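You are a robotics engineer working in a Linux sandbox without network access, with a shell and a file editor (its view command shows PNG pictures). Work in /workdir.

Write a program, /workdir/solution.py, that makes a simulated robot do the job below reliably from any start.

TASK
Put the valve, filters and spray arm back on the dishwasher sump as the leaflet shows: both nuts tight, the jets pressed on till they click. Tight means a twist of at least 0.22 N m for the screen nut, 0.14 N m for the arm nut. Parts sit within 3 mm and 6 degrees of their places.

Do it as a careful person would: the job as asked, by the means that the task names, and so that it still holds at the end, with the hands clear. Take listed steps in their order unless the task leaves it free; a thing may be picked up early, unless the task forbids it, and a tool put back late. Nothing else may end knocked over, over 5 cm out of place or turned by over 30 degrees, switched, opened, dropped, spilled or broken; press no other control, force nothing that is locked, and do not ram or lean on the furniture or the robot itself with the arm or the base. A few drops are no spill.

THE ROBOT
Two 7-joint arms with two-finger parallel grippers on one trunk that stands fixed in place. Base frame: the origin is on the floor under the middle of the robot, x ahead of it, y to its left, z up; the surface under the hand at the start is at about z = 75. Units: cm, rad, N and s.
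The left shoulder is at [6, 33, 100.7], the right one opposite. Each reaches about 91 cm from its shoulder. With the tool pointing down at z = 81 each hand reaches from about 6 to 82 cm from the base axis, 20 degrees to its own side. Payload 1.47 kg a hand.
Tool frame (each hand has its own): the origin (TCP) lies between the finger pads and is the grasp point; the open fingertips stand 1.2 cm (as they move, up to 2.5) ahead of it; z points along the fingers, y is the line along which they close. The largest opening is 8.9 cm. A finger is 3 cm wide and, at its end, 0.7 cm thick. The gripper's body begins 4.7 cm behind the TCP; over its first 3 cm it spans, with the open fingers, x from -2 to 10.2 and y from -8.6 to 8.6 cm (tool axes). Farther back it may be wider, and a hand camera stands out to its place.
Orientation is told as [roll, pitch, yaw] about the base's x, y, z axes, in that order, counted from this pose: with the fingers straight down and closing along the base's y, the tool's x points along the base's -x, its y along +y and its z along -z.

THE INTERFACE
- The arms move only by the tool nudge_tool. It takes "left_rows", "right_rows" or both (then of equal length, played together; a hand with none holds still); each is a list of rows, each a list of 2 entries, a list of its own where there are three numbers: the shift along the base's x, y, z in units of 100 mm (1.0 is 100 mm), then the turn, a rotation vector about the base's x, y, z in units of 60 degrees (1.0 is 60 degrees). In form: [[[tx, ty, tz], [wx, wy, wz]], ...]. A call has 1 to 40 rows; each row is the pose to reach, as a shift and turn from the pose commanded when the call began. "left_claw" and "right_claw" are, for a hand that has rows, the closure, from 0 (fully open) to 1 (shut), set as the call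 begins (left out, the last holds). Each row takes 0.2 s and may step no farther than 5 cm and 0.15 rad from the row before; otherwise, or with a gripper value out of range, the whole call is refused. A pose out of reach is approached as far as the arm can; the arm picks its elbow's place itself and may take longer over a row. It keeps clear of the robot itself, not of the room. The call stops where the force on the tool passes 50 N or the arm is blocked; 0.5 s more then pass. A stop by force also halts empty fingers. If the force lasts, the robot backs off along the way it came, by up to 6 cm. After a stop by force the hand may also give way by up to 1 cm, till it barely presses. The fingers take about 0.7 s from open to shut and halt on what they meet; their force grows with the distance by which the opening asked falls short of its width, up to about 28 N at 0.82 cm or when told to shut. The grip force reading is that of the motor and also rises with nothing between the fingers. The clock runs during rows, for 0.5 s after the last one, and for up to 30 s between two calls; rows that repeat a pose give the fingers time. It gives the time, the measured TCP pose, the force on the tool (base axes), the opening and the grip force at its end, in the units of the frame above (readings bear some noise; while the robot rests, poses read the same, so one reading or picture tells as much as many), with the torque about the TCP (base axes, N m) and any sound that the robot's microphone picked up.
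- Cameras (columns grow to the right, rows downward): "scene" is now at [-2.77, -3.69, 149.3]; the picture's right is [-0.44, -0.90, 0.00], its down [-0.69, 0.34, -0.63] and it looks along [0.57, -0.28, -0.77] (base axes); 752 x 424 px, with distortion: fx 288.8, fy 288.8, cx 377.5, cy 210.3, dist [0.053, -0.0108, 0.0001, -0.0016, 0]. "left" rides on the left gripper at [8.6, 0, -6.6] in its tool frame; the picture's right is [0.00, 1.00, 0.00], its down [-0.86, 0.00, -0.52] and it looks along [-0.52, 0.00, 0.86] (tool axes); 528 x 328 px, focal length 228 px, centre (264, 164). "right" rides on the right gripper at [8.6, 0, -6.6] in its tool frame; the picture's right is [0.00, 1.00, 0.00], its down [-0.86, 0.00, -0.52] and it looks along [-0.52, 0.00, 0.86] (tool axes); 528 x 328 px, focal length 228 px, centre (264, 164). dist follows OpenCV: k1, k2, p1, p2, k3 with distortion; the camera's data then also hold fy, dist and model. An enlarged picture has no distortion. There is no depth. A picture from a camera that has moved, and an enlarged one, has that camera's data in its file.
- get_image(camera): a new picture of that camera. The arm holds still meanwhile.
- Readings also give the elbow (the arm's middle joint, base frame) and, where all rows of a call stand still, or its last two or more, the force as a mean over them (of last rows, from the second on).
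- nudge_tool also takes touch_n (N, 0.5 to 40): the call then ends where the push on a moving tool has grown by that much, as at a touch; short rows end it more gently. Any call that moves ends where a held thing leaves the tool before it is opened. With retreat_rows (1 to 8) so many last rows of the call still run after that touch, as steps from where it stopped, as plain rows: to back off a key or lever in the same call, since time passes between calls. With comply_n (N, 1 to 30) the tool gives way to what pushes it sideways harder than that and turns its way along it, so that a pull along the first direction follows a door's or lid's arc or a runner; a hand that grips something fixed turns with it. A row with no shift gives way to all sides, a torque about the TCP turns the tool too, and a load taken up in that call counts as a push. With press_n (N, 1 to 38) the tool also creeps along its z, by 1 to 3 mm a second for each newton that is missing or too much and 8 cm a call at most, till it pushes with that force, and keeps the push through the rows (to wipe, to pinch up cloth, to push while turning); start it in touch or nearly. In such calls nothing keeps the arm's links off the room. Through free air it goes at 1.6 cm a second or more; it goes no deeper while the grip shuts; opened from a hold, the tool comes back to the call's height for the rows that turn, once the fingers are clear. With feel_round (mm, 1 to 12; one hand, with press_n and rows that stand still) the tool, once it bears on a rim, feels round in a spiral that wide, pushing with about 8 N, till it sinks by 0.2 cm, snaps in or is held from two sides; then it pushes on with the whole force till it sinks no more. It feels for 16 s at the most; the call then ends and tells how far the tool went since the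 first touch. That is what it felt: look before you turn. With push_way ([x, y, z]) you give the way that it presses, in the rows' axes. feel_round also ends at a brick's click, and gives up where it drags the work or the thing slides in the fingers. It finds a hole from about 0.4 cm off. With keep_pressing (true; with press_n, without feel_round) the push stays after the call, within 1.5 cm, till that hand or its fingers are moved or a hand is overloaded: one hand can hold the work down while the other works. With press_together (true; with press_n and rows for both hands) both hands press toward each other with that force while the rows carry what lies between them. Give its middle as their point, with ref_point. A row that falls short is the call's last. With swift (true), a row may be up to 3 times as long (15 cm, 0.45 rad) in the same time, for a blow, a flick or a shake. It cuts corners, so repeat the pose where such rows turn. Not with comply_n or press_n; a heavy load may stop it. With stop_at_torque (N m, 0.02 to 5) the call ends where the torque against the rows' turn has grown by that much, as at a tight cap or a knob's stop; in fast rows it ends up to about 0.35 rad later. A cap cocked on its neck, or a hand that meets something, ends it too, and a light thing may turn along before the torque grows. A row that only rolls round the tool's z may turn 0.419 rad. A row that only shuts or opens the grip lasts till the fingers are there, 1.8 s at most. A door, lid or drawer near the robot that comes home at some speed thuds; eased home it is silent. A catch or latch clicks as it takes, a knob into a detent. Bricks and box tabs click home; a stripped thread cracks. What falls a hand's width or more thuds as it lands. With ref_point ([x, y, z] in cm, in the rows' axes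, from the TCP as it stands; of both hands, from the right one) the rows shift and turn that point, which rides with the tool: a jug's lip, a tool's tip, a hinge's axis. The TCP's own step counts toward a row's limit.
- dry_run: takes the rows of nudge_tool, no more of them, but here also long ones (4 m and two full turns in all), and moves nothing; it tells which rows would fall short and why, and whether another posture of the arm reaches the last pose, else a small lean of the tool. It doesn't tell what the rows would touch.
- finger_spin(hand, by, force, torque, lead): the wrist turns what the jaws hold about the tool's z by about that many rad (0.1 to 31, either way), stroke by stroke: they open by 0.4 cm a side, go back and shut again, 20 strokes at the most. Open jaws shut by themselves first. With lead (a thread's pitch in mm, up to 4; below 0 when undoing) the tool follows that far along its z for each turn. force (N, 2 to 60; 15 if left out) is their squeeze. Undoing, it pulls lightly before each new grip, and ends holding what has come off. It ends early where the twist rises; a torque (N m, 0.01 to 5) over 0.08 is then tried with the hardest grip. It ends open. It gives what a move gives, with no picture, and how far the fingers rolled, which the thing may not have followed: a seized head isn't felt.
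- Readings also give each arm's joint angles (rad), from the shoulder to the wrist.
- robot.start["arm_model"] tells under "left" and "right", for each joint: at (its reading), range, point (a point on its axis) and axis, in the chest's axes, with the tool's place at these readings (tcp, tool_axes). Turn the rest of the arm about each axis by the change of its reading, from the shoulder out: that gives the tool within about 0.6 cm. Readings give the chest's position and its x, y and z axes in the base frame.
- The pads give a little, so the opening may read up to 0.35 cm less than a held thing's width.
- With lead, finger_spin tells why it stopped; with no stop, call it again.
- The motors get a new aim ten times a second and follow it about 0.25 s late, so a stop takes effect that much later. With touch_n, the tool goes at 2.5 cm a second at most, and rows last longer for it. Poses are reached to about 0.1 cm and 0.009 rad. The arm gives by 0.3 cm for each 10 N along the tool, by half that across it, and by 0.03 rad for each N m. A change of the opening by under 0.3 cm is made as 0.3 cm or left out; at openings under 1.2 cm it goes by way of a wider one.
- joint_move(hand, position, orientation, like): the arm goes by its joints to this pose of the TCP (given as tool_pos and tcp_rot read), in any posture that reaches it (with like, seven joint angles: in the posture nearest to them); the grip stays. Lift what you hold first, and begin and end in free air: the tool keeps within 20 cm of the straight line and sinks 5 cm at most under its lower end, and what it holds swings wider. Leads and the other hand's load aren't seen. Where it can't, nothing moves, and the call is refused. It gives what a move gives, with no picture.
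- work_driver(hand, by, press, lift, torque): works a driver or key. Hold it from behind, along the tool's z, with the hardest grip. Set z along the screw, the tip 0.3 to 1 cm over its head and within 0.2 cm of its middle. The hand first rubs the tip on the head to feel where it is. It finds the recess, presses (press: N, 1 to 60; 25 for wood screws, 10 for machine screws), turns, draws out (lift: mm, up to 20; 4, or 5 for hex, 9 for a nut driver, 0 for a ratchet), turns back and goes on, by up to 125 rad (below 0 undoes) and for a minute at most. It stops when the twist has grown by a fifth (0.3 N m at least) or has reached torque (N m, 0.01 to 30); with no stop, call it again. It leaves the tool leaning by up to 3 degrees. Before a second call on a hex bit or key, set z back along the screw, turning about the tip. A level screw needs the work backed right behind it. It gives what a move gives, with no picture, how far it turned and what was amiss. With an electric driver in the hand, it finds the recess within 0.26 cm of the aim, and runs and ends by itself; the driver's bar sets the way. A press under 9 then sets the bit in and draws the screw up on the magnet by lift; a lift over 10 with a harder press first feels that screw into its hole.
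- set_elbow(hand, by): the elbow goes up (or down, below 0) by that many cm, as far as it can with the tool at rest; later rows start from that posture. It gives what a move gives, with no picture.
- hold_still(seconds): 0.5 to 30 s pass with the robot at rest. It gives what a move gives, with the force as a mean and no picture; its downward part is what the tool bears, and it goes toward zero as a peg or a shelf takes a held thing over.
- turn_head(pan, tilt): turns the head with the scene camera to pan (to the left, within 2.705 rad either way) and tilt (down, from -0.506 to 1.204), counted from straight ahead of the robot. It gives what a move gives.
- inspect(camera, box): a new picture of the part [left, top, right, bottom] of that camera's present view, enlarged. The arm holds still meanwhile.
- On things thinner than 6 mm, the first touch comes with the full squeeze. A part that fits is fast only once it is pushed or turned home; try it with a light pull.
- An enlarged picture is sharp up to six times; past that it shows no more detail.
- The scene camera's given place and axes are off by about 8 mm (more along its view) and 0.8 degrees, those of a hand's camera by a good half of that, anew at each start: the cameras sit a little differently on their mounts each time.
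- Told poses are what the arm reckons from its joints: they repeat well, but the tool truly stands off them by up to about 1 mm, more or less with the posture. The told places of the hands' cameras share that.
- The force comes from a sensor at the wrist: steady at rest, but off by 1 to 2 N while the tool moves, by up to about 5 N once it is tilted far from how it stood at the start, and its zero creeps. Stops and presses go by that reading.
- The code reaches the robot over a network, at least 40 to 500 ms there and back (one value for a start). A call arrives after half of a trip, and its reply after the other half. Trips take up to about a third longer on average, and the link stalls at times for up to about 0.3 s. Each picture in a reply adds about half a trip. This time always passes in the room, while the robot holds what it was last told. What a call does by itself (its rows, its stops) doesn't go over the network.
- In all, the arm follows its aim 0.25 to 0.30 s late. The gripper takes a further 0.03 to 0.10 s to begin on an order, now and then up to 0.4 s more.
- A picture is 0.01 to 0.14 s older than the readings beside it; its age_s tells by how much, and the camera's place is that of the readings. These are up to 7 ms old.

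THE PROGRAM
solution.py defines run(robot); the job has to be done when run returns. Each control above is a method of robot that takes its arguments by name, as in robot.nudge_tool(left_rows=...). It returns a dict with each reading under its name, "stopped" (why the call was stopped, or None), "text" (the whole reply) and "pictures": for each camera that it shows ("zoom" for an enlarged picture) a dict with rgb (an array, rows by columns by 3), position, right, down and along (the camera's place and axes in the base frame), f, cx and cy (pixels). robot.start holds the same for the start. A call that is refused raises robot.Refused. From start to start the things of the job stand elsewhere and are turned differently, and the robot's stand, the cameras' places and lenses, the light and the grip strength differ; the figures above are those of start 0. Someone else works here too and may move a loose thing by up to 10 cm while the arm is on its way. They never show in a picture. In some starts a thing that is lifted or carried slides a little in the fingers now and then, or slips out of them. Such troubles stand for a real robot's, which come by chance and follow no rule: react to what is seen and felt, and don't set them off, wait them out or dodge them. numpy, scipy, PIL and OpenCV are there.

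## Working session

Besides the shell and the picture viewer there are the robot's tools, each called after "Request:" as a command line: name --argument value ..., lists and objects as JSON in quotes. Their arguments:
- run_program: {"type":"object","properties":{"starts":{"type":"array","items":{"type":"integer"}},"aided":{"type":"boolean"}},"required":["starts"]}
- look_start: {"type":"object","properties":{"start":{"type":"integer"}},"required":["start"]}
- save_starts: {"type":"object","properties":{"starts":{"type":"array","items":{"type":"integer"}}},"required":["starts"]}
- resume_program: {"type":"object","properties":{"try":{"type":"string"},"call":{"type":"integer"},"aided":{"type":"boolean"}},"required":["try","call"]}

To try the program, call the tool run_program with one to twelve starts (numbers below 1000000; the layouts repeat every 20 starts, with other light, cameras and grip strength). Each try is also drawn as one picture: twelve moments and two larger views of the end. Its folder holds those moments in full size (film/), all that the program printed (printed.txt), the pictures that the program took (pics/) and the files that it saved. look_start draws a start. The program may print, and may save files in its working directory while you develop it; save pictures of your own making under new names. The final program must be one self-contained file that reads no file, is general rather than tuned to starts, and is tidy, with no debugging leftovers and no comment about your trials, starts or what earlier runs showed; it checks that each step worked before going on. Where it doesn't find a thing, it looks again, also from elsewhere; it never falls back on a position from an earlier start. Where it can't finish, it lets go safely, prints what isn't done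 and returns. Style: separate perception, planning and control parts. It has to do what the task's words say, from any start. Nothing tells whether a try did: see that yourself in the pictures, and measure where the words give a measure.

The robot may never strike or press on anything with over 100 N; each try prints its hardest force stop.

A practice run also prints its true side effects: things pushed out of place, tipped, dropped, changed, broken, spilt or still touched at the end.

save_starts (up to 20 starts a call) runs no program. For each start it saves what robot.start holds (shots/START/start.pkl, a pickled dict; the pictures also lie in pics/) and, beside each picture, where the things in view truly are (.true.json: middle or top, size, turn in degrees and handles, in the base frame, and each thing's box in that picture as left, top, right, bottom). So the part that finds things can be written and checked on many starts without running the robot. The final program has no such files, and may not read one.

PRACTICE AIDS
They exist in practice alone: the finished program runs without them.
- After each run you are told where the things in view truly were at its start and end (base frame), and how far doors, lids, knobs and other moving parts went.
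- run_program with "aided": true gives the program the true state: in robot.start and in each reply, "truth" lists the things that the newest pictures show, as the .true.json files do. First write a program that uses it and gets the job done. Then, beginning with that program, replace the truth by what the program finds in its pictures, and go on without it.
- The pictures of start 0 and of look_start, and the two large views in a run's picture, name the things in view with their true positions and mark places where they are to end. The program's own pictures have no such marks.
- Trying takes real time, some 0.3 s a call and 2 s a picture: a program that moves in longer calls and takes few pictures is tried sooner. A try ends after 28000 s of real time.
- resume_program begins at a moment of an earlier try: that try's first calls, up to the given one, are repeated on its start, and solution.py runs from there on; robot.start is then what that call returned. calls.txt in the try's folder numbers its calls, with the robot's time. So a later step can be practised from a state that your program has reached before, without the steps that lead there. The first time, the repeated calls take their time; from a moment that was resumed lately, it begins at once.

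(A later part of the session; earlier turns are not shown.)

```bash
cd /workdir && cat src/30_arm.py src/35_plan.py src/40_control.py
```

```text
# ======================================================================================
# Planning: postures, room for the hand, grasps and routes
# ======================================================================================

LOOK_HEIGHT = 6.0
TRAVEL_GAP = 2.0


class ArmModel:
    """Forward and inverse kinematics of the right arm."""

    def __init__(self, start):
        model = start["arm_model"]["right"]
        chest = pose(start["chest position"], np.array(start["chest axes"]).T)
        self.home, self.limits = np.array(model["at"]), np.array(model["range"])
        self.points = apply(chest, model["point"])
        self.axes = np.array(model["axis"]) @ chest[:3, :3].T
        self.axes /= np.linalg.norm(self.axes, axis=1, keepdims=True)
        self.tool = chest @ pose(model["tcp"], Rotation.from_matrix(np.array(model["tool_axes"]).T).as_matrix())

    def forward(self, joints):
        """The tool's pose, and a point and the direction of each joint's axis."""
        frame, points, axes = np.eye(4), [], []
        for point, axis, angle in zip(self.points, self.axes, joints - self.home):
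            points.append(apply(frame, point))
            axes.append(frame[:3, :3] @ axis)
            frame = frame @ turned(np.eye(4), axis * angle, point)
        return frame @ self.tool, np.array(points), np.array(axes)

    def heading(self, tool):
        return np.arctan2(*(tool[1::-1, 3] - self.points[0, 1::-1]))

    def unwound_angles(self, tool):
        """The tool's angles, with the yaw counted the way round that the wrist can turn."""
        roll, lean, yaw = tool_angles(tool)
        return roll, lean, self.heading(tool) + (yaw - self.heading(tool)) % (2 * np.pi)

    def posture(self, goal):
        """Joint angles that reach the goal with the elbow up and off the joints' limits, or None."""
        heading = self.heading(goal)
        joints = np.array([heading, 0.4, 0, 1.3, 0, 1.0, wrap(np.pi + heading - tool_angles(goal)[2])])
        for _ in range(60):
            tool, points, axes = self.forward(joints)
            error = np.r_[goal[:3, 3] - tool[:3, 3], 20 * cv2.Rodrigues(goal[:3, :3] @ tool[:3, :3].T)[0].ravel()]
            jacobian = np.vstack([np.cross(axes, tool[:3, 3] - points).T, 20 * axes.T])
            solver = jacobian.T @ np.linalg.inv(jacobian @ jacobian.T + (0.05 + 0.3 * length(error)) * np.eye(6))
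            unswivel = -0.5 * joints * (np.arange(7) == 2)
            step = solver @ error + unswivel - solver @ jacobian @ unswivel
            joints = np.clip(joints + step / max(1, abs(step).max() / 0.4), self.limits[:, 0] + 0.04, self.limits[:, 1] - 0.04)
            if length(error) < 0.02 and abs(step).max() < 0.005:
                return joints
        return None


@dataclass(frozen=True)
class Hold:
    """A way to hold a part: its width between the pads, and the heights of the fingertips and of the gripped wall's top.

    The pads meet the part at x along it. yaw turns the closing line from the part's y; None means any way round.
    """
    width: float
    tips: float
    top: float
    x: float = 0.0
    yaw: float = None


HOLDS = {VALVE: [Hold(2.0, 1.5, 2.4)],
         SCREEN: [Hold(4.3, 0.5, 1.85, TAB, 0.0), Hold(1.2, 0.5, 1.85, TAB, np.pi / 2)],
         SCREEN_NUT: [Hold(4.95, 0.6, 1.8)],
         FINE_FILTER: [Hold(5.8, 4.6, 5.6)],
         COARSE_FILTER: [Hold(0.76, 5.05, 5.97, 0.0, 0.0)],
         RING: [Hold(3.6, 0.15, 0.8)],
         SPRAY_ARM: [Hold(5.2, 0.3, 1.55, 0.0, 0.0)],
         ARM_NUT: [Hold(3.95, 0.7, 1.6)],
         JET: [Hold(2.0, 0.3, 0.9)]}
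ALL_ROUND = np.arange(24) * 15 * DEG
LEANS = np.array([0, 8, -8, 15, -15, 22, -22, 30, 36, 42, 48, 54]) * DEG


@dataclass
class Grasp:
    """Where the tool goes, how wide the part is there, and how far the fingers open around it."""
    tool: np.ndarray
    width: float
    opening: float


def pad_pose(hold, part, yaw, lean):
    """The tool pose that lays the pads on the part with their lowest corner at the hold's height."""
    tool = tool_pose((0, 0, 0), yaw, lean)
    x, z = np.meshgrid(np.linspace(-1.6, 1.6, 17), fingertip(hold.width) - np.linspace(0, 3, 16))
    pad = apply(tool, np.column_stack([x.ravel(), 0 * x.ravel(), z.ravel()]))
    lowest = pad[:, 2].min()
    touch = pad[pad[:, 2] < lowest + hold.top - hold.tips].mean(0)
    return shifted(tool, apply(part.pose, (hold.x, 0, hold.tips)) - (*touch[:2], lowest))


class Planner:
    """Chooses grasps, set-down poses and routes among the things of a scene."""

    def __init__(self, arm, scene):
        self.arm, self.scene = arm, scene

    def gaps(self, points, skip=(), table=True):
        """How far each point is from the nearest thing; anything over 3 cm counts as 3."""
        gaps = np.minimum(points[:, 2] - TABLE, 3.0) if table else np.full(len(points), 3.0)
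        for thing in self.scene.things:
            if thing not in skip:
                local = apply(inverse(thing.pose), points)
                near = (np.hypot(local[:, 0], local[:, 1]) < thing.shape.radius + 3) & (local[:, 2] < thing.shape.height + 3)
                if near.any():
                    gaps[near] = np.minimum(gaps[near], thing.shape.distance(local[near]))
        return gaps

    def room(self, tool, opening, skip=(), table=True):
        """The hand's gap to the things, as a share of what it needs: a hair at the fingertips, more farther back."""
        points = hand_surface(round(opening, 1))
        needed = np.clip(0.08 + 0.15 * (fingertip(opening) - points[:, 2]), 0.08, 1.0)
        return min((self.gaps(apply(tool, points) + rise * UP, skip, table) / needed).min() for rise in (0, 2, 4))

    def reaches(self, tool, rise=0.0):
        return all(self.arm.posture(shifted(tool, height * UP)) is not None for height in {0.0, rise})

    def grasps(self, part, leans=LEANS):
        """The grasps of an upright part that the hand has room and reach for, the best first."""
        for lean in leans:
            options = []
            for hold in HOLDS[part.shape]:
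                for yaw in ALL_ROUND if hold.yaw is None else yaw_of(part.pose) + hold.yaw + np.array([0, np.pi]):
                    tool = pad_pose(hold, part, yaw, lean)
                    for play in (1.6, 0.9):
                        if self.room(tool, hold.width + play) > 1:
                            room = min(self.room(tool, hold.width + play, [part], table=False), 3 * play)
                            options.append((abs(wrap(yaw - np.pi)) - 1.5 * room, Grasp(tool, hold.width, hold.width + play)))
                            break
            for _, grasp in sorted(options, key=lambda option: option[0]):
                if self.reaches(grasp.tool, LOOK_HEIGHT):
                    yield grasp

    def placing(self, part, grip, opening, seats, rise):
        """The first of the seats where the hand, holding the part like that, has room and reach; or None."""
        for seat in seats:
            tool = seat @ inverse(grip)
            if self.room(tool, opening, [part]) > 1 and self.reaches(tool, rise):
                return seat
        return None

    def turning(self, part, angle):
        """A grasp that turns a part about its origin, and how much of the angle it can do; or None."""
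        for share in (1, 1 / 2, 1 / 4):
            for grasp in self.grasps(part, leans=[0.0]):
                sweep = [turned(grasp.tool, UP * turn, part.place) for turn in np.linspace(0, share * angle, 7)]
                if all(self.room(tool, grasp.opening, [part]) > 1 and self.reaches(tool) for tool in sweep):
                    return grasp, share * angle
        return None

    def free_spots(self, part):
        """Places on the table with room around them and in easy reach, the nearest to the part first."""
        x, y = np.meshgrid(np.arange(32, 62, 2.0), np.arange(-50, -10, 2.0))
        spots = np.column_stack([x.ravel(), y.ravel(), np.full(x.size, TABLE)])
        spots = spots[self.scene.on_table(spots)]
        around = part.shape.radius * np.column_stack([np.cos(ALL_ROUND), np.sin(ALL_ROUND), 0 * ALL_ROUND])
        gaps = self.gaps((spots[:, None] + around + 0.5 * UP).reshape(-1, 3), [part], table=False).reshape(len(spots), -1).min(1)
        order = np.argsort(np.linalg.norm(spots - part.place, axis=1) - 30 * gaps)
        return spots[order[gaps[order] > 1]]

    def route(self, start, goal, opening, part=None, grip=None):
        """Corner poses of a way from start to goal: straight as seen from above, and as low as the things allow."""
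        points = hand_surface(round(opening, 1))
        if part is not None:
            points = np.vstack([points, apply(grip, part.shape.edges[::3, :3]), apply(grip, part.shape.edges[::3, :3] * (1, 1, 0))])
        ends = np.array([[*tool[:3, 3], *self.arm.unwound_angles(tool)] for tool in (start, goal)])
        count = 2 + int(length(ends[1, :3] - ends[0, :3]) / 2.5 + abs(ends[1, 3:] - ends[0, 3:]).max() / 0.15)
        poses = [tool_at(values[:3], values[3:]) for values in np.linspace(*ends, count)]
        heights = []
        for tool in poses:
            surface, rise = apply(tool, points), 0.0
            while (gap := self.gaps(surface + rise * UP, [part]).min()) < TRAVEL_GAP:
                rise += TRAVEL_GAP + 0.3 - gap
            heights.append(tool[2, 3] + rise)
        heights = np.minimum(np.maximum.accumulate(heights), np.maximum.accumulate(heights[::-1])[::-1])
        heights = np.maximum(heights, np.maximum(np.r_[heights[1:], 0], np.r_[0, heights[:-1]]))
        return [shifted(tool, (height - tool[2, 3]) * UP) for tool, height in zip(poses, heights)] + [goal]


# ======================================================================================
# Control: the hand, its camera and its guarded moves
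# ======================================================================================

COMPLIANCE = 0.045   # cm that the arm gives sideways for each N


def told_pose(reply, side):
    return tool_at(reply[side + "_tool_pos"], reply[side + "_tcp_rot"])


def between(start, goal, step):
    """Poses from the start to the goal, at most step cm and one row's turn apart."""
    shift, turn = goal[:3, 3] - start[:3, 3], turn_between(start, goal)
    count = max(1, int(np.ceil(max(length(shift) / step, length(turn) / 0.13))))
    return [shifted(turned(start, turn * k / count, start[:3, 3]), shift * k / count) for k in range(1, count + 1)]


def rows_from(start, poses):
    return [[((goal[:3, 3] - start[:3, 3]) / 10).tolist(), (turn_between(start, goal) / (60 * DEG)).tolist()] for goal in poses]


def park_left_arm(robot):
    start = told_pose(robot.start, "left")
    raised = shifted(start, max(0.0, 112 - start[2, 3]) * UP)
    robot.nudge_tool(left_rows=rows_from(start, between(start, raised, 4) + between(raised, tool_pose((35, 28, 112), 0), 4)))


class Hand:
    """The right hand. pose is where it was measured to be, aim where it was last told to be."""

    def __init__(self, robot):
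        self.robot = robot
        self.arm = ArmModel(robot.start)
        self.correction = np.eye(4)
        self._read(robot.start)
        camera = robot.start["pictures"]["right"]
        self.mount = inverse(self.pose) @ View(camera, np.eye(4)).told

    def _read(self, reply, aim=None):
        self.reply = reply
        self.pose = told_pose(reply, "right")
        self.joints = np.array(reply["right_joint angles"])
        self.opening = reply["right_opening"]
        self.force = np.array(reply["right_ft_force"])
        arrived = aim is not None and not reply.get("stopped") and length(aim[:3, 3] - self.pose[:3, 3]) < 1.5
        self.aim = aim if arrived else self.pose
        return arrived

    def follow(self, poses, opening=None, **options):
        """Play the poses as rows; true if the hand got to the last one."""
        if opening is not None:
            options["right_claw"] = float(np.clip(1 - opening / FULL_OPENING, 0, 1))
        for first in range(0, len(poses), 40):
            part = poses[first:first + 40]
            if not self._read(self.robot.nudge_tool(right_rows=rows_from(self.aim, part), **options), part[-1]):
                return False
        return True

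    def through(self, corners, step=3.5, **options):
        legs = zip([self.aim] + corners, corners)
        return self.follow([row for start, goal in legs for row in between(start, goal, step)], **options)

    def shift(self, shift, step=2.0, **options):
        return self.through([shifted(self.aim, shift)], step, **options)

    def settle(self, goal):
        """Go to the goal nearby, and take out what the arm is then off by."""
        self.follow(between(self.aim, goal, 1.0) + [goal] * 2)
        error = goal[:3, 3] - self.pose[:3, 3]
        if 0.04 < length(error) < 0.5:
            self.follow([shifted(self.aim, 0.8 * error)] * 2)

    def sink(self, height, step=0.5, touch=5.0):
        """Lower the tool to that height, ending at a touch; gives how far above it the tool stays."""
        self.shift((height - self.pose[2, 3]) * UP, step, touch_n=touch)
        return self.pose[2, 3] - height

    def set_opening(self, opening):
        self.follow([self.aim] * 4, opening)

    def swing(self, goal):
        """Go to the goal by the joints, ending with the elbow up."""
        posture = self.arm.posture(goal)
        if posture is None:
            return False
        try:
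            reply = self.robot.joint_move(hand="right", position=goal[:3, 3].tolist(), orientation=tool_angles(goal).tolist(),
                                          like=posture.tolist())
        except self.robot.Refused:
            return False
        return self._read(reply, goal)

    def press(self, rest_force, limit):
        """Push down in short steps, giving way sideways, till something snaps home or the force reaches the limit."""
        for _ in range(16):
            if any(sound in self.reply["text"] for sound in ("heard: snap", "heard: click")):
                return True
            force = self.force - rest_force
            if force[2] > limit:
                break
            step = np.array([*(COMPLIANCE * force[:2]), -0.2])
            self.follow([shifted(self.aim, step / 2)] + [shifted(self.aim, step)] * 2)
        return False

    def screw(self, angle, twist):
        """Turn the nut between the fingers by up to that angle; true if the twist was reached."""
        self._read(self.robot.finger_spin(hand="right", by=angle, force=15, torque=twist, lead=np.copysign(2.0, angle)))
        return "rose to the torque" in str(self.reply["stopped"])

    def look(self, points=None, margin=0.5):
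        """A picture; given points, it is enlarged to show them with that many cm around them."""
        if points is None:
            picture = self.robot.get_image(camera="right")["pictures"]["right"]
        else:
            local = apply(inverse(self.pose @ self.mount @ self.correction), np.atleast_2d(points))
            depth = np.maximum(local[:, 2:], 2)
            pixels = PICTURE_SIZE / 2 + FOCAL * local[:, :2] / depth
            low = np.clip((pixels - FOCAL * margin / depth).min(0), 0, PICTURE_SIZE)
            high = np.clip((pixels + FOCAL * margin / depth).max(0), 0, PICTURE_SIZE)
            size = PICTURE_SIZE * np.clip(((high - low) / PICTURE_SIZE).max(), 1 / 6, 1)
            corner = np.clip((low + high - size) / 2, 0, PICTURE_SIZE - size)
            picture = self.robot.inspect(camera="right", box=np.r_[corner, corner + size].tolist())["pictures"]["zoom"]
        return View(picture, self.correction, Thing(finger_shape(round(self.opening, 1)), self.pose))
```

```bash
cd /workdir && for f in lib.py dbg.py x12.py s1.py s2.py p1.py t2.py geo.py jetlib.py x11.py x7.py x6.py; do echo "#### $f"; cat dev/$f; done
```

```text
#### lib.py
import sys,glob,pickle,time,os,json
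_src=''.join(open(f).read() for f in sorted(glob.glob('/workdir/src/*.py')))
open('/tmp/_sol.py','w').write(_src)
exec(compile(_src,'/tmp/_sol.py','exec'))
np.set_printoptions(precision=3,suppress=True,linewidth=170)
R_DOWN=np.diag([-1.0,1.0,-1.0])
def tool_of(p): return pose(p['tcp'],Rotation.from_euler('xyz',p['rpy']).as_matrix()@R_DOWN)
def mkview(p,corr=np.eye(4)):
    return View(p,corr,Thing(finger_shape(round(p.get('w',8.9),1)),tool_of(p)))
def data(s): return pickle.load(open(f'/workdir/runs/013_start{s}/data.pkl','rb'))
def overlay(v,things,others=(),gamma=.7):
    im=(255*(v.rgb/255)**gamma).astype(np.uint8).copy()
    for t in things:
        e=v.visible_edges(t,[o for o in list(others)+list(things) if o is not t])
        if not len(e): continue
        s=v.edge_support(e,t.pose[None],1.5)[0]
        for u,q in zip(v.project(apply(t.pose,e[:,:3])),s):
            cv2.circle(im,tuple(np.round(u*16).astype(int)),13,(0,255,255) if q>.4 else (255,0,255),-1,cv2.LINE_AA,4)
    return im
def sheet(ims,cols,out='/workdir/pics/a.png',scale=1):
    ims=[cv2.resize(i,None,fx=scale,fy=scale,interpolation=cv2.INTER_AREA if scale<1 else cv2.INTER_CUBIC) if scale!=1 else i for i in ims]
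    H=max(i.shape[0] for i in ims); W=max(i.shape[1] for i in ims)
    ims=[np.pad(i,((0,H-i.shape[0]),(0,W-i.shape[1]),(0,0))) for i in ims]
    while len(ims)%cols: ims.append(np.zeros_like(ims[0]))
    cv2.imwrite(out,np.vstack([np.hstack(ims[i:i+cols]) for i in range(0,len(ims),cols)])[...,::-1])
def label(im,text):
    im=np.ascontiguousarray(im); cv2.putText(im,text,(4,14),0,.45,(0,0,0),3); cv2.putText(im,text,(4,14),0,.45,(255,255,0),1); return im
SHAPES={'check valve':VALVE,'filter screen':SCREEN,'fine filter':FINE_FILTER,'coarse filter':COARSE_FILTER,'thrust ring':RING,'spray arm':SPRAY_ARM,'screen nut':SCREEN_NUT,'arm nut':ARM_NUT,'spray jet':JET,'dishwasher sump':SUMP}
def true_thing(t):
    c=t['centre']; y=t['yaw']*DEG; n=t['name']; z=t['foot_top_z'][0]
    if n=='dishwasher sump': return Thing(SUMP,level(c[0],c[1],75,y+np.pi)@pose((2.5,2.15,0)))
    if n=='filter screen': return Thing(SCREEN,level(c[0],c[1],z,y+np.pi)@pose((2.5,0,0)))
    return Thing(SHAPES[n],level(c[0],c[1],z,y))
def runpic(run,n,corr=np.eye(4),w=8.9):
    f=glob.glob(f'/workdir/runs/{run}*/pics/{n:03d}_*.png')[0]
    p=json.load(open(f[:-4]+'.json')); p['rgb']=cv2.imread(f)[...,::-1].copy()
    v=View(p,corr); v.tool=v.told@inverse(CAMERA_MOUNT); v.fingers=Thing(finger_shape(round(w,1)),v.tool); return v
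def true_leaflet(t): return Thing(LEAFLET,level(*t['centre'][:2],75,t['yaw']*DEG+np.pi)@pose((0,9.52,0)))
def true_all(T): return [true_leaflet(t) if 'leaflet' in t['name'] else true_thing(t) for t in T]
def err(f,T):
    c=[t for t in T if t.shape is f.shape]; t=min(c,key=lambda t:length(t.place-f.place))
    return length(t.place-f.place),(wrap(yaw_of(f.pose)-yaw_of(t.pose),f.shape.period)/DEG if f.shape.period>1 else 0)
#### dbg.py

# ---------------- dev helpers ----------------
import pickle, time, os
np.set_printoptions(precision=3,suppress=True,linewidth=170)
def overlay(v,things,others=(),gamma=.7):
    im=(255*(v.rgb/255)**gamma).astype(np.uint8).copy()
    for t in things:
        e=v.visible_edges(t,[o for o in list(others)+list(things) if o is not t])
        if not len(e): continue
        s=v.edge_support(e,t.pose[None],1.5)[0]
        for u,q in zip(v.project(apply(t.pose,e[:,:3])),s):
            cv2.circle(im,tuple(np.round(u*16).astype(int)),13,(0,255,255) if q>.4 else (255,0,255),-1,cv2.LINE_AA,4)
    return im
def snap(name,v,things=(),others=()): cv2.imwrite(name+'.png',overlay(v,things,others)[...,::-1])
def say(H,tag):
    o=H.reply
    extra=[l for l in o['text'].split('\n') if not l.startswith(('left','right','chest','head','time_s'))]
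    print(tag,o['time_s'],H.pose[:3,3],'F',H.force,'T',H.torque,'w',H.opening,o['right_grip_force'],extra or '')
def tr(robot,*names):
    o=robot.get_image(camera='right')
    print('   ',[(t['name'],t['centre'],t['yaw'],t['tilt']) for t in o['truth'] if t['name'] in names])
def resumed(robot,s):
    robot.start['arm_model']=pickle.load(open(f'/workdir/shots/{s}/start.pkl','rb'))['arm_model']
    H=Hand(robot); H.correction=pickle.load(open('/workdir/dev/cal.pkl','rb'))[s][0]; return H
def sw(H,goal):
    ok=H.swing(goal,H.arm.posture(goal))
    if not ok: say(H,'swing failed')
#### x12.py

SURVEY = [tool_pose(p, y * DEG, l * DEG) for p, y, l in [((56, -32, 116), 270, 0), ((38, -44, 110), 180, 15), ((38, -18, 110), 180, 15), ((58, -32, 110), 180, 20), ((78, -28, 106), 180, 35)]]
def run(robot):
    import types
    H=Hand(robot); park_left_arm(robot); D={'pics':{}}; P=Planner(H.arm,types.SimpleNamespace(things=[]))
    def keep(n,v):
        p=dict(rgb=v.rgb,f=v.focal,cx=v.centre[0]+.5,cy=v.centre[1]+.5,position=v.told[:3,3],right=v.told[:3,0],down=v.told[:3,1],along=v.told[:3,2],tcp=H.pose[:3,3],rpy=tool_angles(H.pose),w=H.opening); D['pics'][n]=p
    def go(g):
        ok=H.through(P.route(H.aim,g,H.opening)); print(ok,H.reply['time_s'],(H.joints-H.arm.posture(g)).round(2),H.reply['stopped'])
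    H.shift(max(0,116-H.aim[2,3])*UP,4); print(H.swing(SURVEY[0]))
    truth={}
    for i,g in enumerate(SURVEY):
        if i: go(g)
        keep(f'sv{i}',H.look())
        if i in(0,3,4):
            for t in robot.get_image(camera='right')['truth']+robot.start['truth']: truth[(t['name'],tuple(t['centre']))]=t
    D['truth']=list(truth.values())
    s=[t for t in D['truth'] if t['name']=='dishwasher sump'][0]['centre']; S=level(s[0]+2.5,s[1]+2.15,75)
    marks=apply(S,[(*WELL,DECK),(0,0,POST_TOP),(*VALVE_HOLE,DECK)])
    for i,(d,y,l) in enumerate([((-2,0,22),180,25),((-2,0,21),290,0),((-2,0,29),180,0),((-2,0,21),70,0),((-2,0,18),180,0)]):
        go(tool_pose(apply(S,d),y*DEG,l*DEG)); keep(f'c{i}',H.look(marks,3))
    pickle.dump(D,open('data.pkl','wb'))
#### s1.py
exec(open('/workdir/dev/geo.py').read())
for s in map(int,sys.argv[1:]):
    D=data(s); T=true_all(D['truth']); found=[]; line=f'{s:2d}'; t0=time.time()
    vs=[mkview(D['pics'][f'sv{k}']) for k in range(4)]
    for sh in [LEAFLET,SUMP,SCREEN,SPRAY_ARM,COARSE_FILTER,SCREEN_NUT,FINE_FILTER,RING,RING,VALVE,JET,JET,ARM_NUT]:
        if sh is SCREEN:
            for v in vs: v.camera=v.told@CAL[s][0]
        t1=time.time(); f=search(sh,vs,found)
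        if f is None: line+=f' | {sh.name[:6]} NONE'; continue
        e,a=err(f,T); found.append(f); line+=f' | {sh.name[:6]} {f.quality:.2f} {e:.1f}'+(f' {a:.0f}d' if abs(a)>3 else '')+('!!!' if e>1.6 else '')+(f' {time.time()-t1:.0f}s' if time.time()-t1>2 else '')
    print(line,round(time.time()-t0),flush=True)
#### s2.py
exec(open('/workdir/dev/geo.py').read())
s=int(sys.argv[1]); D=data(s); T=true_all(D['truth']); L=[t for t in T if t.shape is LEAFLET][0]
vs=[mkview(D['pics'][f'sv{k}']) for k in range(4)]
print(L.place,yaw_of(L.pose)/DEG,len(LEAFLET.core),[ (v.shows(L.place),v.dark,v.colour_support(LEAFLET,L.pose[None]).round(2)) for v in vs])
e=LEAFLET.edges; print(len(e),(LEAFLET.distance(e[:,None,:3]+np.array([.4,1])[:,None]*UP)>.1).all(1).sum())
for P in islice(likely_poses(LEAFLET,np.eye(4),vs,[],WORK_AREA,1.1),8): print(P[:3,3],yaw_of(P)/DEG)
#### p1.py
exec(open('/workdir/dev/lib.py').read())
sys.path.insert(0,'/workdir/dev'); from lay2 import things
import types
for s in map(int,sys.argv[1:]):
    st=pickle.load(open(f'/workdir/shots/{s}/start.pkl','rb')); A=ArmModel(st)
    T=true_all(things(s)); sc=types.SimpleNamespace(things=T); P=Planner(A,sc); sump=[t for t in T if t.shape is SUMP][0]
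    line=f'{s:2d} n={len(T)}'; t0=time.time()
    for sh in [VALVE,SCREEN,SCREEN_NUT,FINE_FILTER,COARSE_FILTER,RING,SPRAY_ARM,RING,ARM_NUT,JET,JET]:
        c=[t for t in T if t.shape is sh]
        if not c: continue
        part=c[0]; ok=None
        for g in P.grasps(part):
            if sh is not SCREEN: ok=''; break
            grip=inverse(g.tool)@part.pose
            seat=P.placing(part,grip,g.opening,[sump.pose@level(0,0,DECK,y) for y in sorted(wrap(ALL_ROUND),key=abs)],11)
            if seat is not None: ok=f' seat {yaw_of(seat)/DEG:.0f} w{g.width} q4 {A.posture(g.tool)[3]:.2f}'; break
        if ok is None: line+=f' | {sh.name} NONE {part.place.round()}'
        else:
            a=tool_angles(g.tool)/DEG; room=P.room(g.tool,g.opening,[part],False)
            if abs(a[1])>1 or room<3 or sh is SCREEN or g.opening-g.width<1: line+=f' | {sh.name} yaw {a[2]%360:.0f} lean {a[1]:.0f} room {room:.1f} play {g.opening-g.width:.1f}{ok}'
        T.remove(part)
    print(line,round(time.time()-t0),flush=True)
#### t2.py
exec(open('/workdir/dev/lib.py').read())
out={}; ims=[]
for s in range(12):
    D=data(s); S=[true_thing(t) for t in D['truth'] if t['name']=='dishwasher sump'][0]
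    corr=np.eye(4); t0=time.time(); cur=S
    for it in range(2):
        si=[]
        for i in range(6):
            vs=[mkview(D['pics'][f'c{i}_{k}'],corr) for k in('well','post','hole')]
            f=fit(cur,vs,[1,1,.6,0,0,.04] if it==0 else [.2,.2,.2,.01,.01,.01]); si+=[(v,f) for v in vs]
            if it==1 and s==6 and i in(0,2,4): ims+=[overlay(v,[f]) for v in vs]
        corr,cur,worst=calibrate(si)
        print(s,it,corr[:3,3],turn_between(np.eye(4),corr),cur.place-S.place,round(wrap(yaw_of(cur.pose)),4),round(worst,3),[round(f.quality,2) for _,f in si[::3]],round(time.time()-t0,1))
    out[s]=(corr,cur.pose)
pickle.dump(out,open('dev/cal.pkl','wb')); sheet(ims,3,scale=1.15)
#### geo.py
exec(open('/workdir/dev/lib.py').read())
CAL=pickle.load(open('/workdir/dev/cal.pkl','rb'))
def refine(build,G,groups,play,rounds=3,first=None,rng=None,wpx=1.5):
    """groups: list of [views, pose]"""
    for r in range(rounds):
        sh=build(G)
        for g in groups:
            f=fit(Thing(sh,g[1]),g[0],first if r==0 and first else play); g[1]=f.pose; g[2:]=[f.quality]
        print('quality',np.round([g[2] for g in groups],2))
        for k in G:
            base=build(G); R=(rng or {}).get(k,.12)/(1+r)
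            def score(val):
                s=build({**G,k:val}); tot=0;n=0
                for vs,P,_ in groups:
                    for v in vs:
                        e=v.visible_edges(Thing(s,P))
                        if len(e): tot+=v.edge_support(e,P[None],wpx+(rounds-1-r)*.7)[0].sum(); n+=len(e)
                return tot/n
            xs=G[k]+np.linspace(-R,R,7); xs=xs[xs>0.011] if G[k]>0 else xs; ys=np.array([score(x) for x in xs]); i=int(np.clip(ys.argmax(),1,len(xs)-2))
            a,b,c=ys[i-1:i+2]; G[k]=round(float(xs[i]+(xs[1]-xs[0])*np.clip(.5*(a-c)/min(a-2*b+c,-1e-9),-1,1)),3)
        print(r,G,flush=True)
    return build(G)
def parts(name,starts=range(12)):
    out=[]
    for s in starts:
        D=data(s)
        for i,t in enumerate(D['truth']):
            if t['name']==name and f'p{i}' in D['pics']: out.append([[mkview(D['pics'][f'p{i}'],CAL[s][0])],true_thing(t).pose]); break
    return out
#### jetlib.py
def pickjet(H,xy,tips=.3):
    H.move(shifted(H.aim,(0,0,96-H.aim[2,3])),opening=3.6)
    sw(H,tool_pose((*xy,96))); H.move(tool_pose((*xy,83)))
    jet=Thing(JET,level(*xy,75)); v=H.look(jet.middle,2.2); jet=fit(jet,[v],[1,1,.05,0,0,0]); print('jet',jet.place,jet.quality)
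    g=tool_pose((*jet.place[:2],75+tips+fingertip(2)))
    H.move(shifted(g,(0,0,2))); H.move(g,1,touch_n=5); H.set_opening(0); say(H,'grip')
    grip=inverse(H.pose)@jet.pose
    H.shift((0,0,15)); return grip
def hover(H,grip,arm,side,tag,yaw=np.pi):
    peg=apply(arm.pose,(side*PEG,0,PEG_TOP))
    goal=tool_pose((0,0,0),yaw); goal=shifted(goal,peg+[0,0,1.6]-(goal@grip)[:3,3])
    sw(H,shifted(goal,(0,0,3))); H.move(goal)
    jet=Thing(JET,H.pose@grip); v=H.look([jet.middle,peg,apply(arm.pose,(side*10,0,1.6))],1.2)
    j2=fit(jet,[v],[.3,.1,.03,0,.02,0],axes=H.pose[:3,:3]); print('in hand',j2.place-jet.place,tilt_of(j2.pose),j2.quality)
    a2=fit(arm,[v],[.15,.1,.05,0,0,.06],[j2],pivot=arm.place); peg=apply(a2.pose,(side*PEG,0,PEG_TOP)); print('peg',peg,a2.quality)
    snap(tag,v,[j2,a2])
    return inverse(H.pose)@j2.pose,a2,peg

def see_arm(H,arm,grip,side=-1,tag=None,play=[.1,.1,.1,.03,.05,.08]):
    jet=Thing(JET,H.pose@grip)
    v=H.look([apply(arm.pose,(side*14,0,1.6)),apply(arm.pose,(side*7,0,1.6))],2)
    a=fit(arm,[v],play,[jet],pivot=arm.place,axes=arm.pose[:3,:3])
    if tag: snap(tag,v,[jet,a])
    return a
def rep(H,a,grip,tag,side=-1):
    peg=apply(a.pose,(side*PEG,0,PEG_TOP)); e=Rotation.from_matrix(a.pose[:3,:3]).as_euler('xyz',degrees=True)
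    print(tag,'jet-peg',((H.pose@grip)[:3,3]-peg).round(2),'rpy',e.round(1),'q%.2f'%a.quality,'F',H.force,'T',H.torque,'snap' if 'snap' in H.reply['text'] else '')
#### x11.py

def press(robot,H,grip,arm,peg):
    path=[(.22,0),(.22,-.2),(.19,-.4),(.14,-.6),(-.1,-.8),(-.12,-1.0)]
    H.shift(peg+[path[0][0],0,.2]-(H.aim@grip)[:3,3]); H.follow([H.aim]*2); zero=H.force.copy()
    base=shifted(H.aim,(-path[0][0],0,-.2))
    H.follow([shifted(base,(x,0,z)) for x,z in path]+[shifted(base,(path[-1][0],0,path[-1][1]))]*2)
    for i in range(12):
        F=H.force-zero
        say(H,f'{((H.pose@grip)[:3,3]-peg).round(2)}')
        if 'snap' in H.reply['text'] or F[2]>22: break
        d=np.array([.04*F[0]-.05,.04*F[1],-.22])
        H.follow([shifted(H.aim,d/2)]+[shifted(H.aim,d)]*2)
    H.move(shifted(H.pose,(0,0,.85)),.2); say(H,'unload')
    tr(robot,'spray arm','spray jet')
    H.set_opening(3.0); H.shift((0,0,6)); tr(robot,'spray arm','spray jet','dishwasher sump','arm nut')
def run(robot):
    H=resumed(robot,5)
    grip=pickjet(H,(40.02,-13.1))
    arm=Thing(SPRAY_ARM,level(64.62,-30,84.05))
    grip,arm,peg=hover(H,grip,arm,-1,'hov0',1.5*np.pi)
    press(robot,H,grip,arm,peg)
    H.move(shifted(H.aim,(0,0,97-H.aim[2,3])),opening=7)
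    g=tool_pose((64.62,-30,84.6+fingertip(5.1)),np.pi/2*0+np.pi)
    print(H.arm.posture(g),H.arm.posture(tool_pose(g[:3,3],0.01)),H.arm.posture(tool_pose(g[:3,3],-0.01)))
    g=tool_pose((64.62,-30,84.6+fingertip(5.1)),np.pi)
    sw(H,shifted(g,(0,0,9))); H.move(g,1,touch_n=4); H.set_opening(4.6); say(H,'hub')
    H.move(turned(g,(0,0,np.pi/2),g[:3,3])); say(H,'turned'); H.set_opening(7); tr(robot,'spray arm','arm nut')
    H.shift((0,0,7)); g=tool_pose(g[:3,3],np.pi/2); H.move(tool_pose(H.aim[:3,3],np.pi)); H.move(shifted(g,(0,0,7))); H.move(g,1,touch_n=4); H.set_opening(4.6); say(H,'hub')
    H.move(turned(g,(0,0,np.pi/2),g[:3,3])); say(H,'turned'); H.set_opening(7); tr(robot,'spray arm','arm nut')
    H.shift((0,0,7))
    grip=pickjet(H,(45.94,-19.1))
    arm=Thing(SPRAY_ARM,level(64.62,-30,84.05))
    grip,arm,peg=hover(H,grip,arm,-1,'hov1',1.5*np.pi)
    press(robot,H,grip,arm,peg)
#### x7.py
def pickjet(H,xy,tips=.3):
    H.move(shifted(H.aim,(0,0,96-H.aim[2,3])),opening=3.6)
    sw(H,tool_pose((*xy,96))); H.move(tool_pose((*xy,83)))
    jet=Thing(JET,level(*xy,75)); v=H.look(jet.middle,2.2); jet=fit(jet,[v],[1,1,.05,0,0,0]); print('jet',jet.place,jet.quality)
    g=tool_pose((*jet.place[:2],75+tips+fingertip(2)))
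    H.move(shifted(g,(0,0,2))); H.move(g,1,touch_n=5); H.set_opening(0); say(H,'grip')
    grip=inverse(H.pose)@jet.pose
    H.shift((0,0,15)); return grip
def hover(H,grip,arm,side,tag):
    peg=apply(arm.pose,(side*PEG,0,PEG_TOP))
    goal=tool_pose((0,0,0)); goal=shifted(goal,peg+[0,0,1.6]-(goal@grip)[:3,3])
    sw(H,shifted(goal,(0,0,3))); H.move(goal)
    jet=Thing(JET,H.pose@grip); v=H.look([jet.middle,peg,apply(arm.pose,(side*10,0,1.6))],1.2)
    j2=fit(jet,[v],[.3,.1,.03,0,.02,0],axes=H.pose[:3,:3]); print('in hand',j2.place-jet.place,tilt_of(j2.pose),j2.quality)
    a2=fit(arm,[v],[.15,.1,.05,0,0,.06],[j2],pivot=arm.place); peg=apply(a2.pose,(side*PEG,0,PEG_TOP)); print('peg',peg,a2.quality)
    snap(tag,v,[j2,a2])
    return inverse(H.pose)@j2.pose,a2,peg
def run(robot):
    H=resumed(robot,5)
    L=told_pose(robot.start,'left')
    robot.nudge_tool(left_rows=rows_from(L,between(L,tool_pose((35,28,112),0),4)))
    H.shift((0,0,114-H.aim[2,3])); sw(H,tool_pose((40,-13,110)))
    grip=pickjet(H,(40.02,-13.1))
    arm=Thing(SPRAY_ARM,level(66.77,-15.32,75,3*DEG))
    grip,arm,peg=hover(H,grip,arm,-1,'hov0')
    for d in [(.3,0),(-.3,0),(0,.3),(.2,0),(-.2,0),(0,-.2),(.1,0),(-.1,0),(0,.1),(0,0)]:
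        H.shift(peg+[*d,.3]-(H.aim@grip)[:3,3]); 
        H.shift((0,0,-1.1),.1,touch_n=2.5); say(H,f'{d} {((H.pose@grip)[:3,3]-peg).round(2)}')
        H.shift((0,0,1))
    tr(robot,'spray jet','spray arm')
    H.shift(peg+[0,0,.2]-(H.aim@grip)[:3,3]); say(H,'over')
    for i in range(20):
        dx=-.04*(H.force[2]>2.5)
        H.follow([shifted(H.aim,(dx/2,0,-.07)),shifted(H.aim,(dx,0,-.14))]); say(H,f'down {(H.pose@grip)[2,3]-peg[2]:.2f}')
        if i%4==3: tr(robot,'spray jet','spray arm')
        if 'click' in H.reply['text'] or H.force[2]>26: break
    tr(robot,'spray jet','spray arm')
    H.set_opening(3.2); H.shift((0,0,4)); tr(robot,'spray jet','spray arm','dishwasher sump'); snap('end',H.look(peg+[1,0,0],3))
#### x6.py
def pickjet(H,xy,tips=.3):
    H.move(shifted(H.aim,(0,0,96-H.aim[2,3])),opening=3.6)
    sw(H,tool_pose((*xy,96))); H.move(tool_pose((*xy,83)))
    jet=Thing(JET,level(*xy,75)); v=H.look(jet.middle,2.2); jet=fit(jet,[v],[1,1,.05,0,0,0]); print('jet',jet.place,jet.quality)
    g=tool_pose((*jet.place[:2],75+tips+fingertip(2)))
    H.move(shifted(g,(0,0,2))); H.move(g,1,touch_n=5); H.set_opening(0); say(H,'grip')
    grip=inverse(H.pose)@jet.pose
    H.shift((0,0,15)); return grip
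def hover(H,grip,arm,side,tag):
    peg=apply(arm.pose,(side*PEG,0,PEG_TOP))
    goal=tool_pose((0,0,0)); goal=shifted(goal,peg+[0,0,1.6]-(goal@grip)[:3,3])
    sw(H,shifted(goal,(0,0,3))); H.move(goal)
    jet=Thing(JET,H.pose@grip); v=H.look([jet.middle,peg,apply(arm.pose,(side*10,0,1.6))],1.2)
    j2=fit(jet,[v],[.3,.1,.03,0,.02,0],axes=H.pose[:3,:3]); print('in hand',j2.place-jet.place,tilt_of(j2.pose),j2.quality)
    a2=fit(arm,[v],[.15,.1,.05,0,0,.06],[j2],pivot=arm.place); peg=apply(a2.pose,(side*PEG,0,PEG_TOP)); print('peg',peg,a2.quality)
    snap(tag,v,[j2,a2])
    return inverse(H.pose)@j2.pose,a2,peg
def run(robot):
    H=resumed(robot,5)
    grip=pickjet(H,(40.02,-13.1))
    arm=Thing(SPRAY_ARM,level(64.62,-30,84.05))
    grip,arm,peg=hover(H,grip,arm,-1,'hov0')
    H.shift(peg+[-.05,0,.2]-(H.aim@grip)[:3,3]); say(H,'over')
    for i in range(16):
        dx=-.06*(H.force[2]>2.5)
        H.follow([shifted(H.aim,(dx/2,0,-.1)),shifted(H.aim,(dx,0,-.2))]); say(H,f'down {(H.pose@grip)[2,3]-peg[2]:.2f}')
        if i%3==2: v=H.look(peg+[1,0,0],3); snap(f'd{i:02d}',v); tr(robot,'spray jet','spray arm')
        if 'click' in H.reply['text'] or H.force[2]>26: break
    tr(robot,'spray jet','spray arm')
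    H.set_opening(3.2); H.shift((0,0,4)); tr(robot,'spray jet','spray arm','dishwasher sump'); snap('end',H.look(peg+[1,0,0],3))
```

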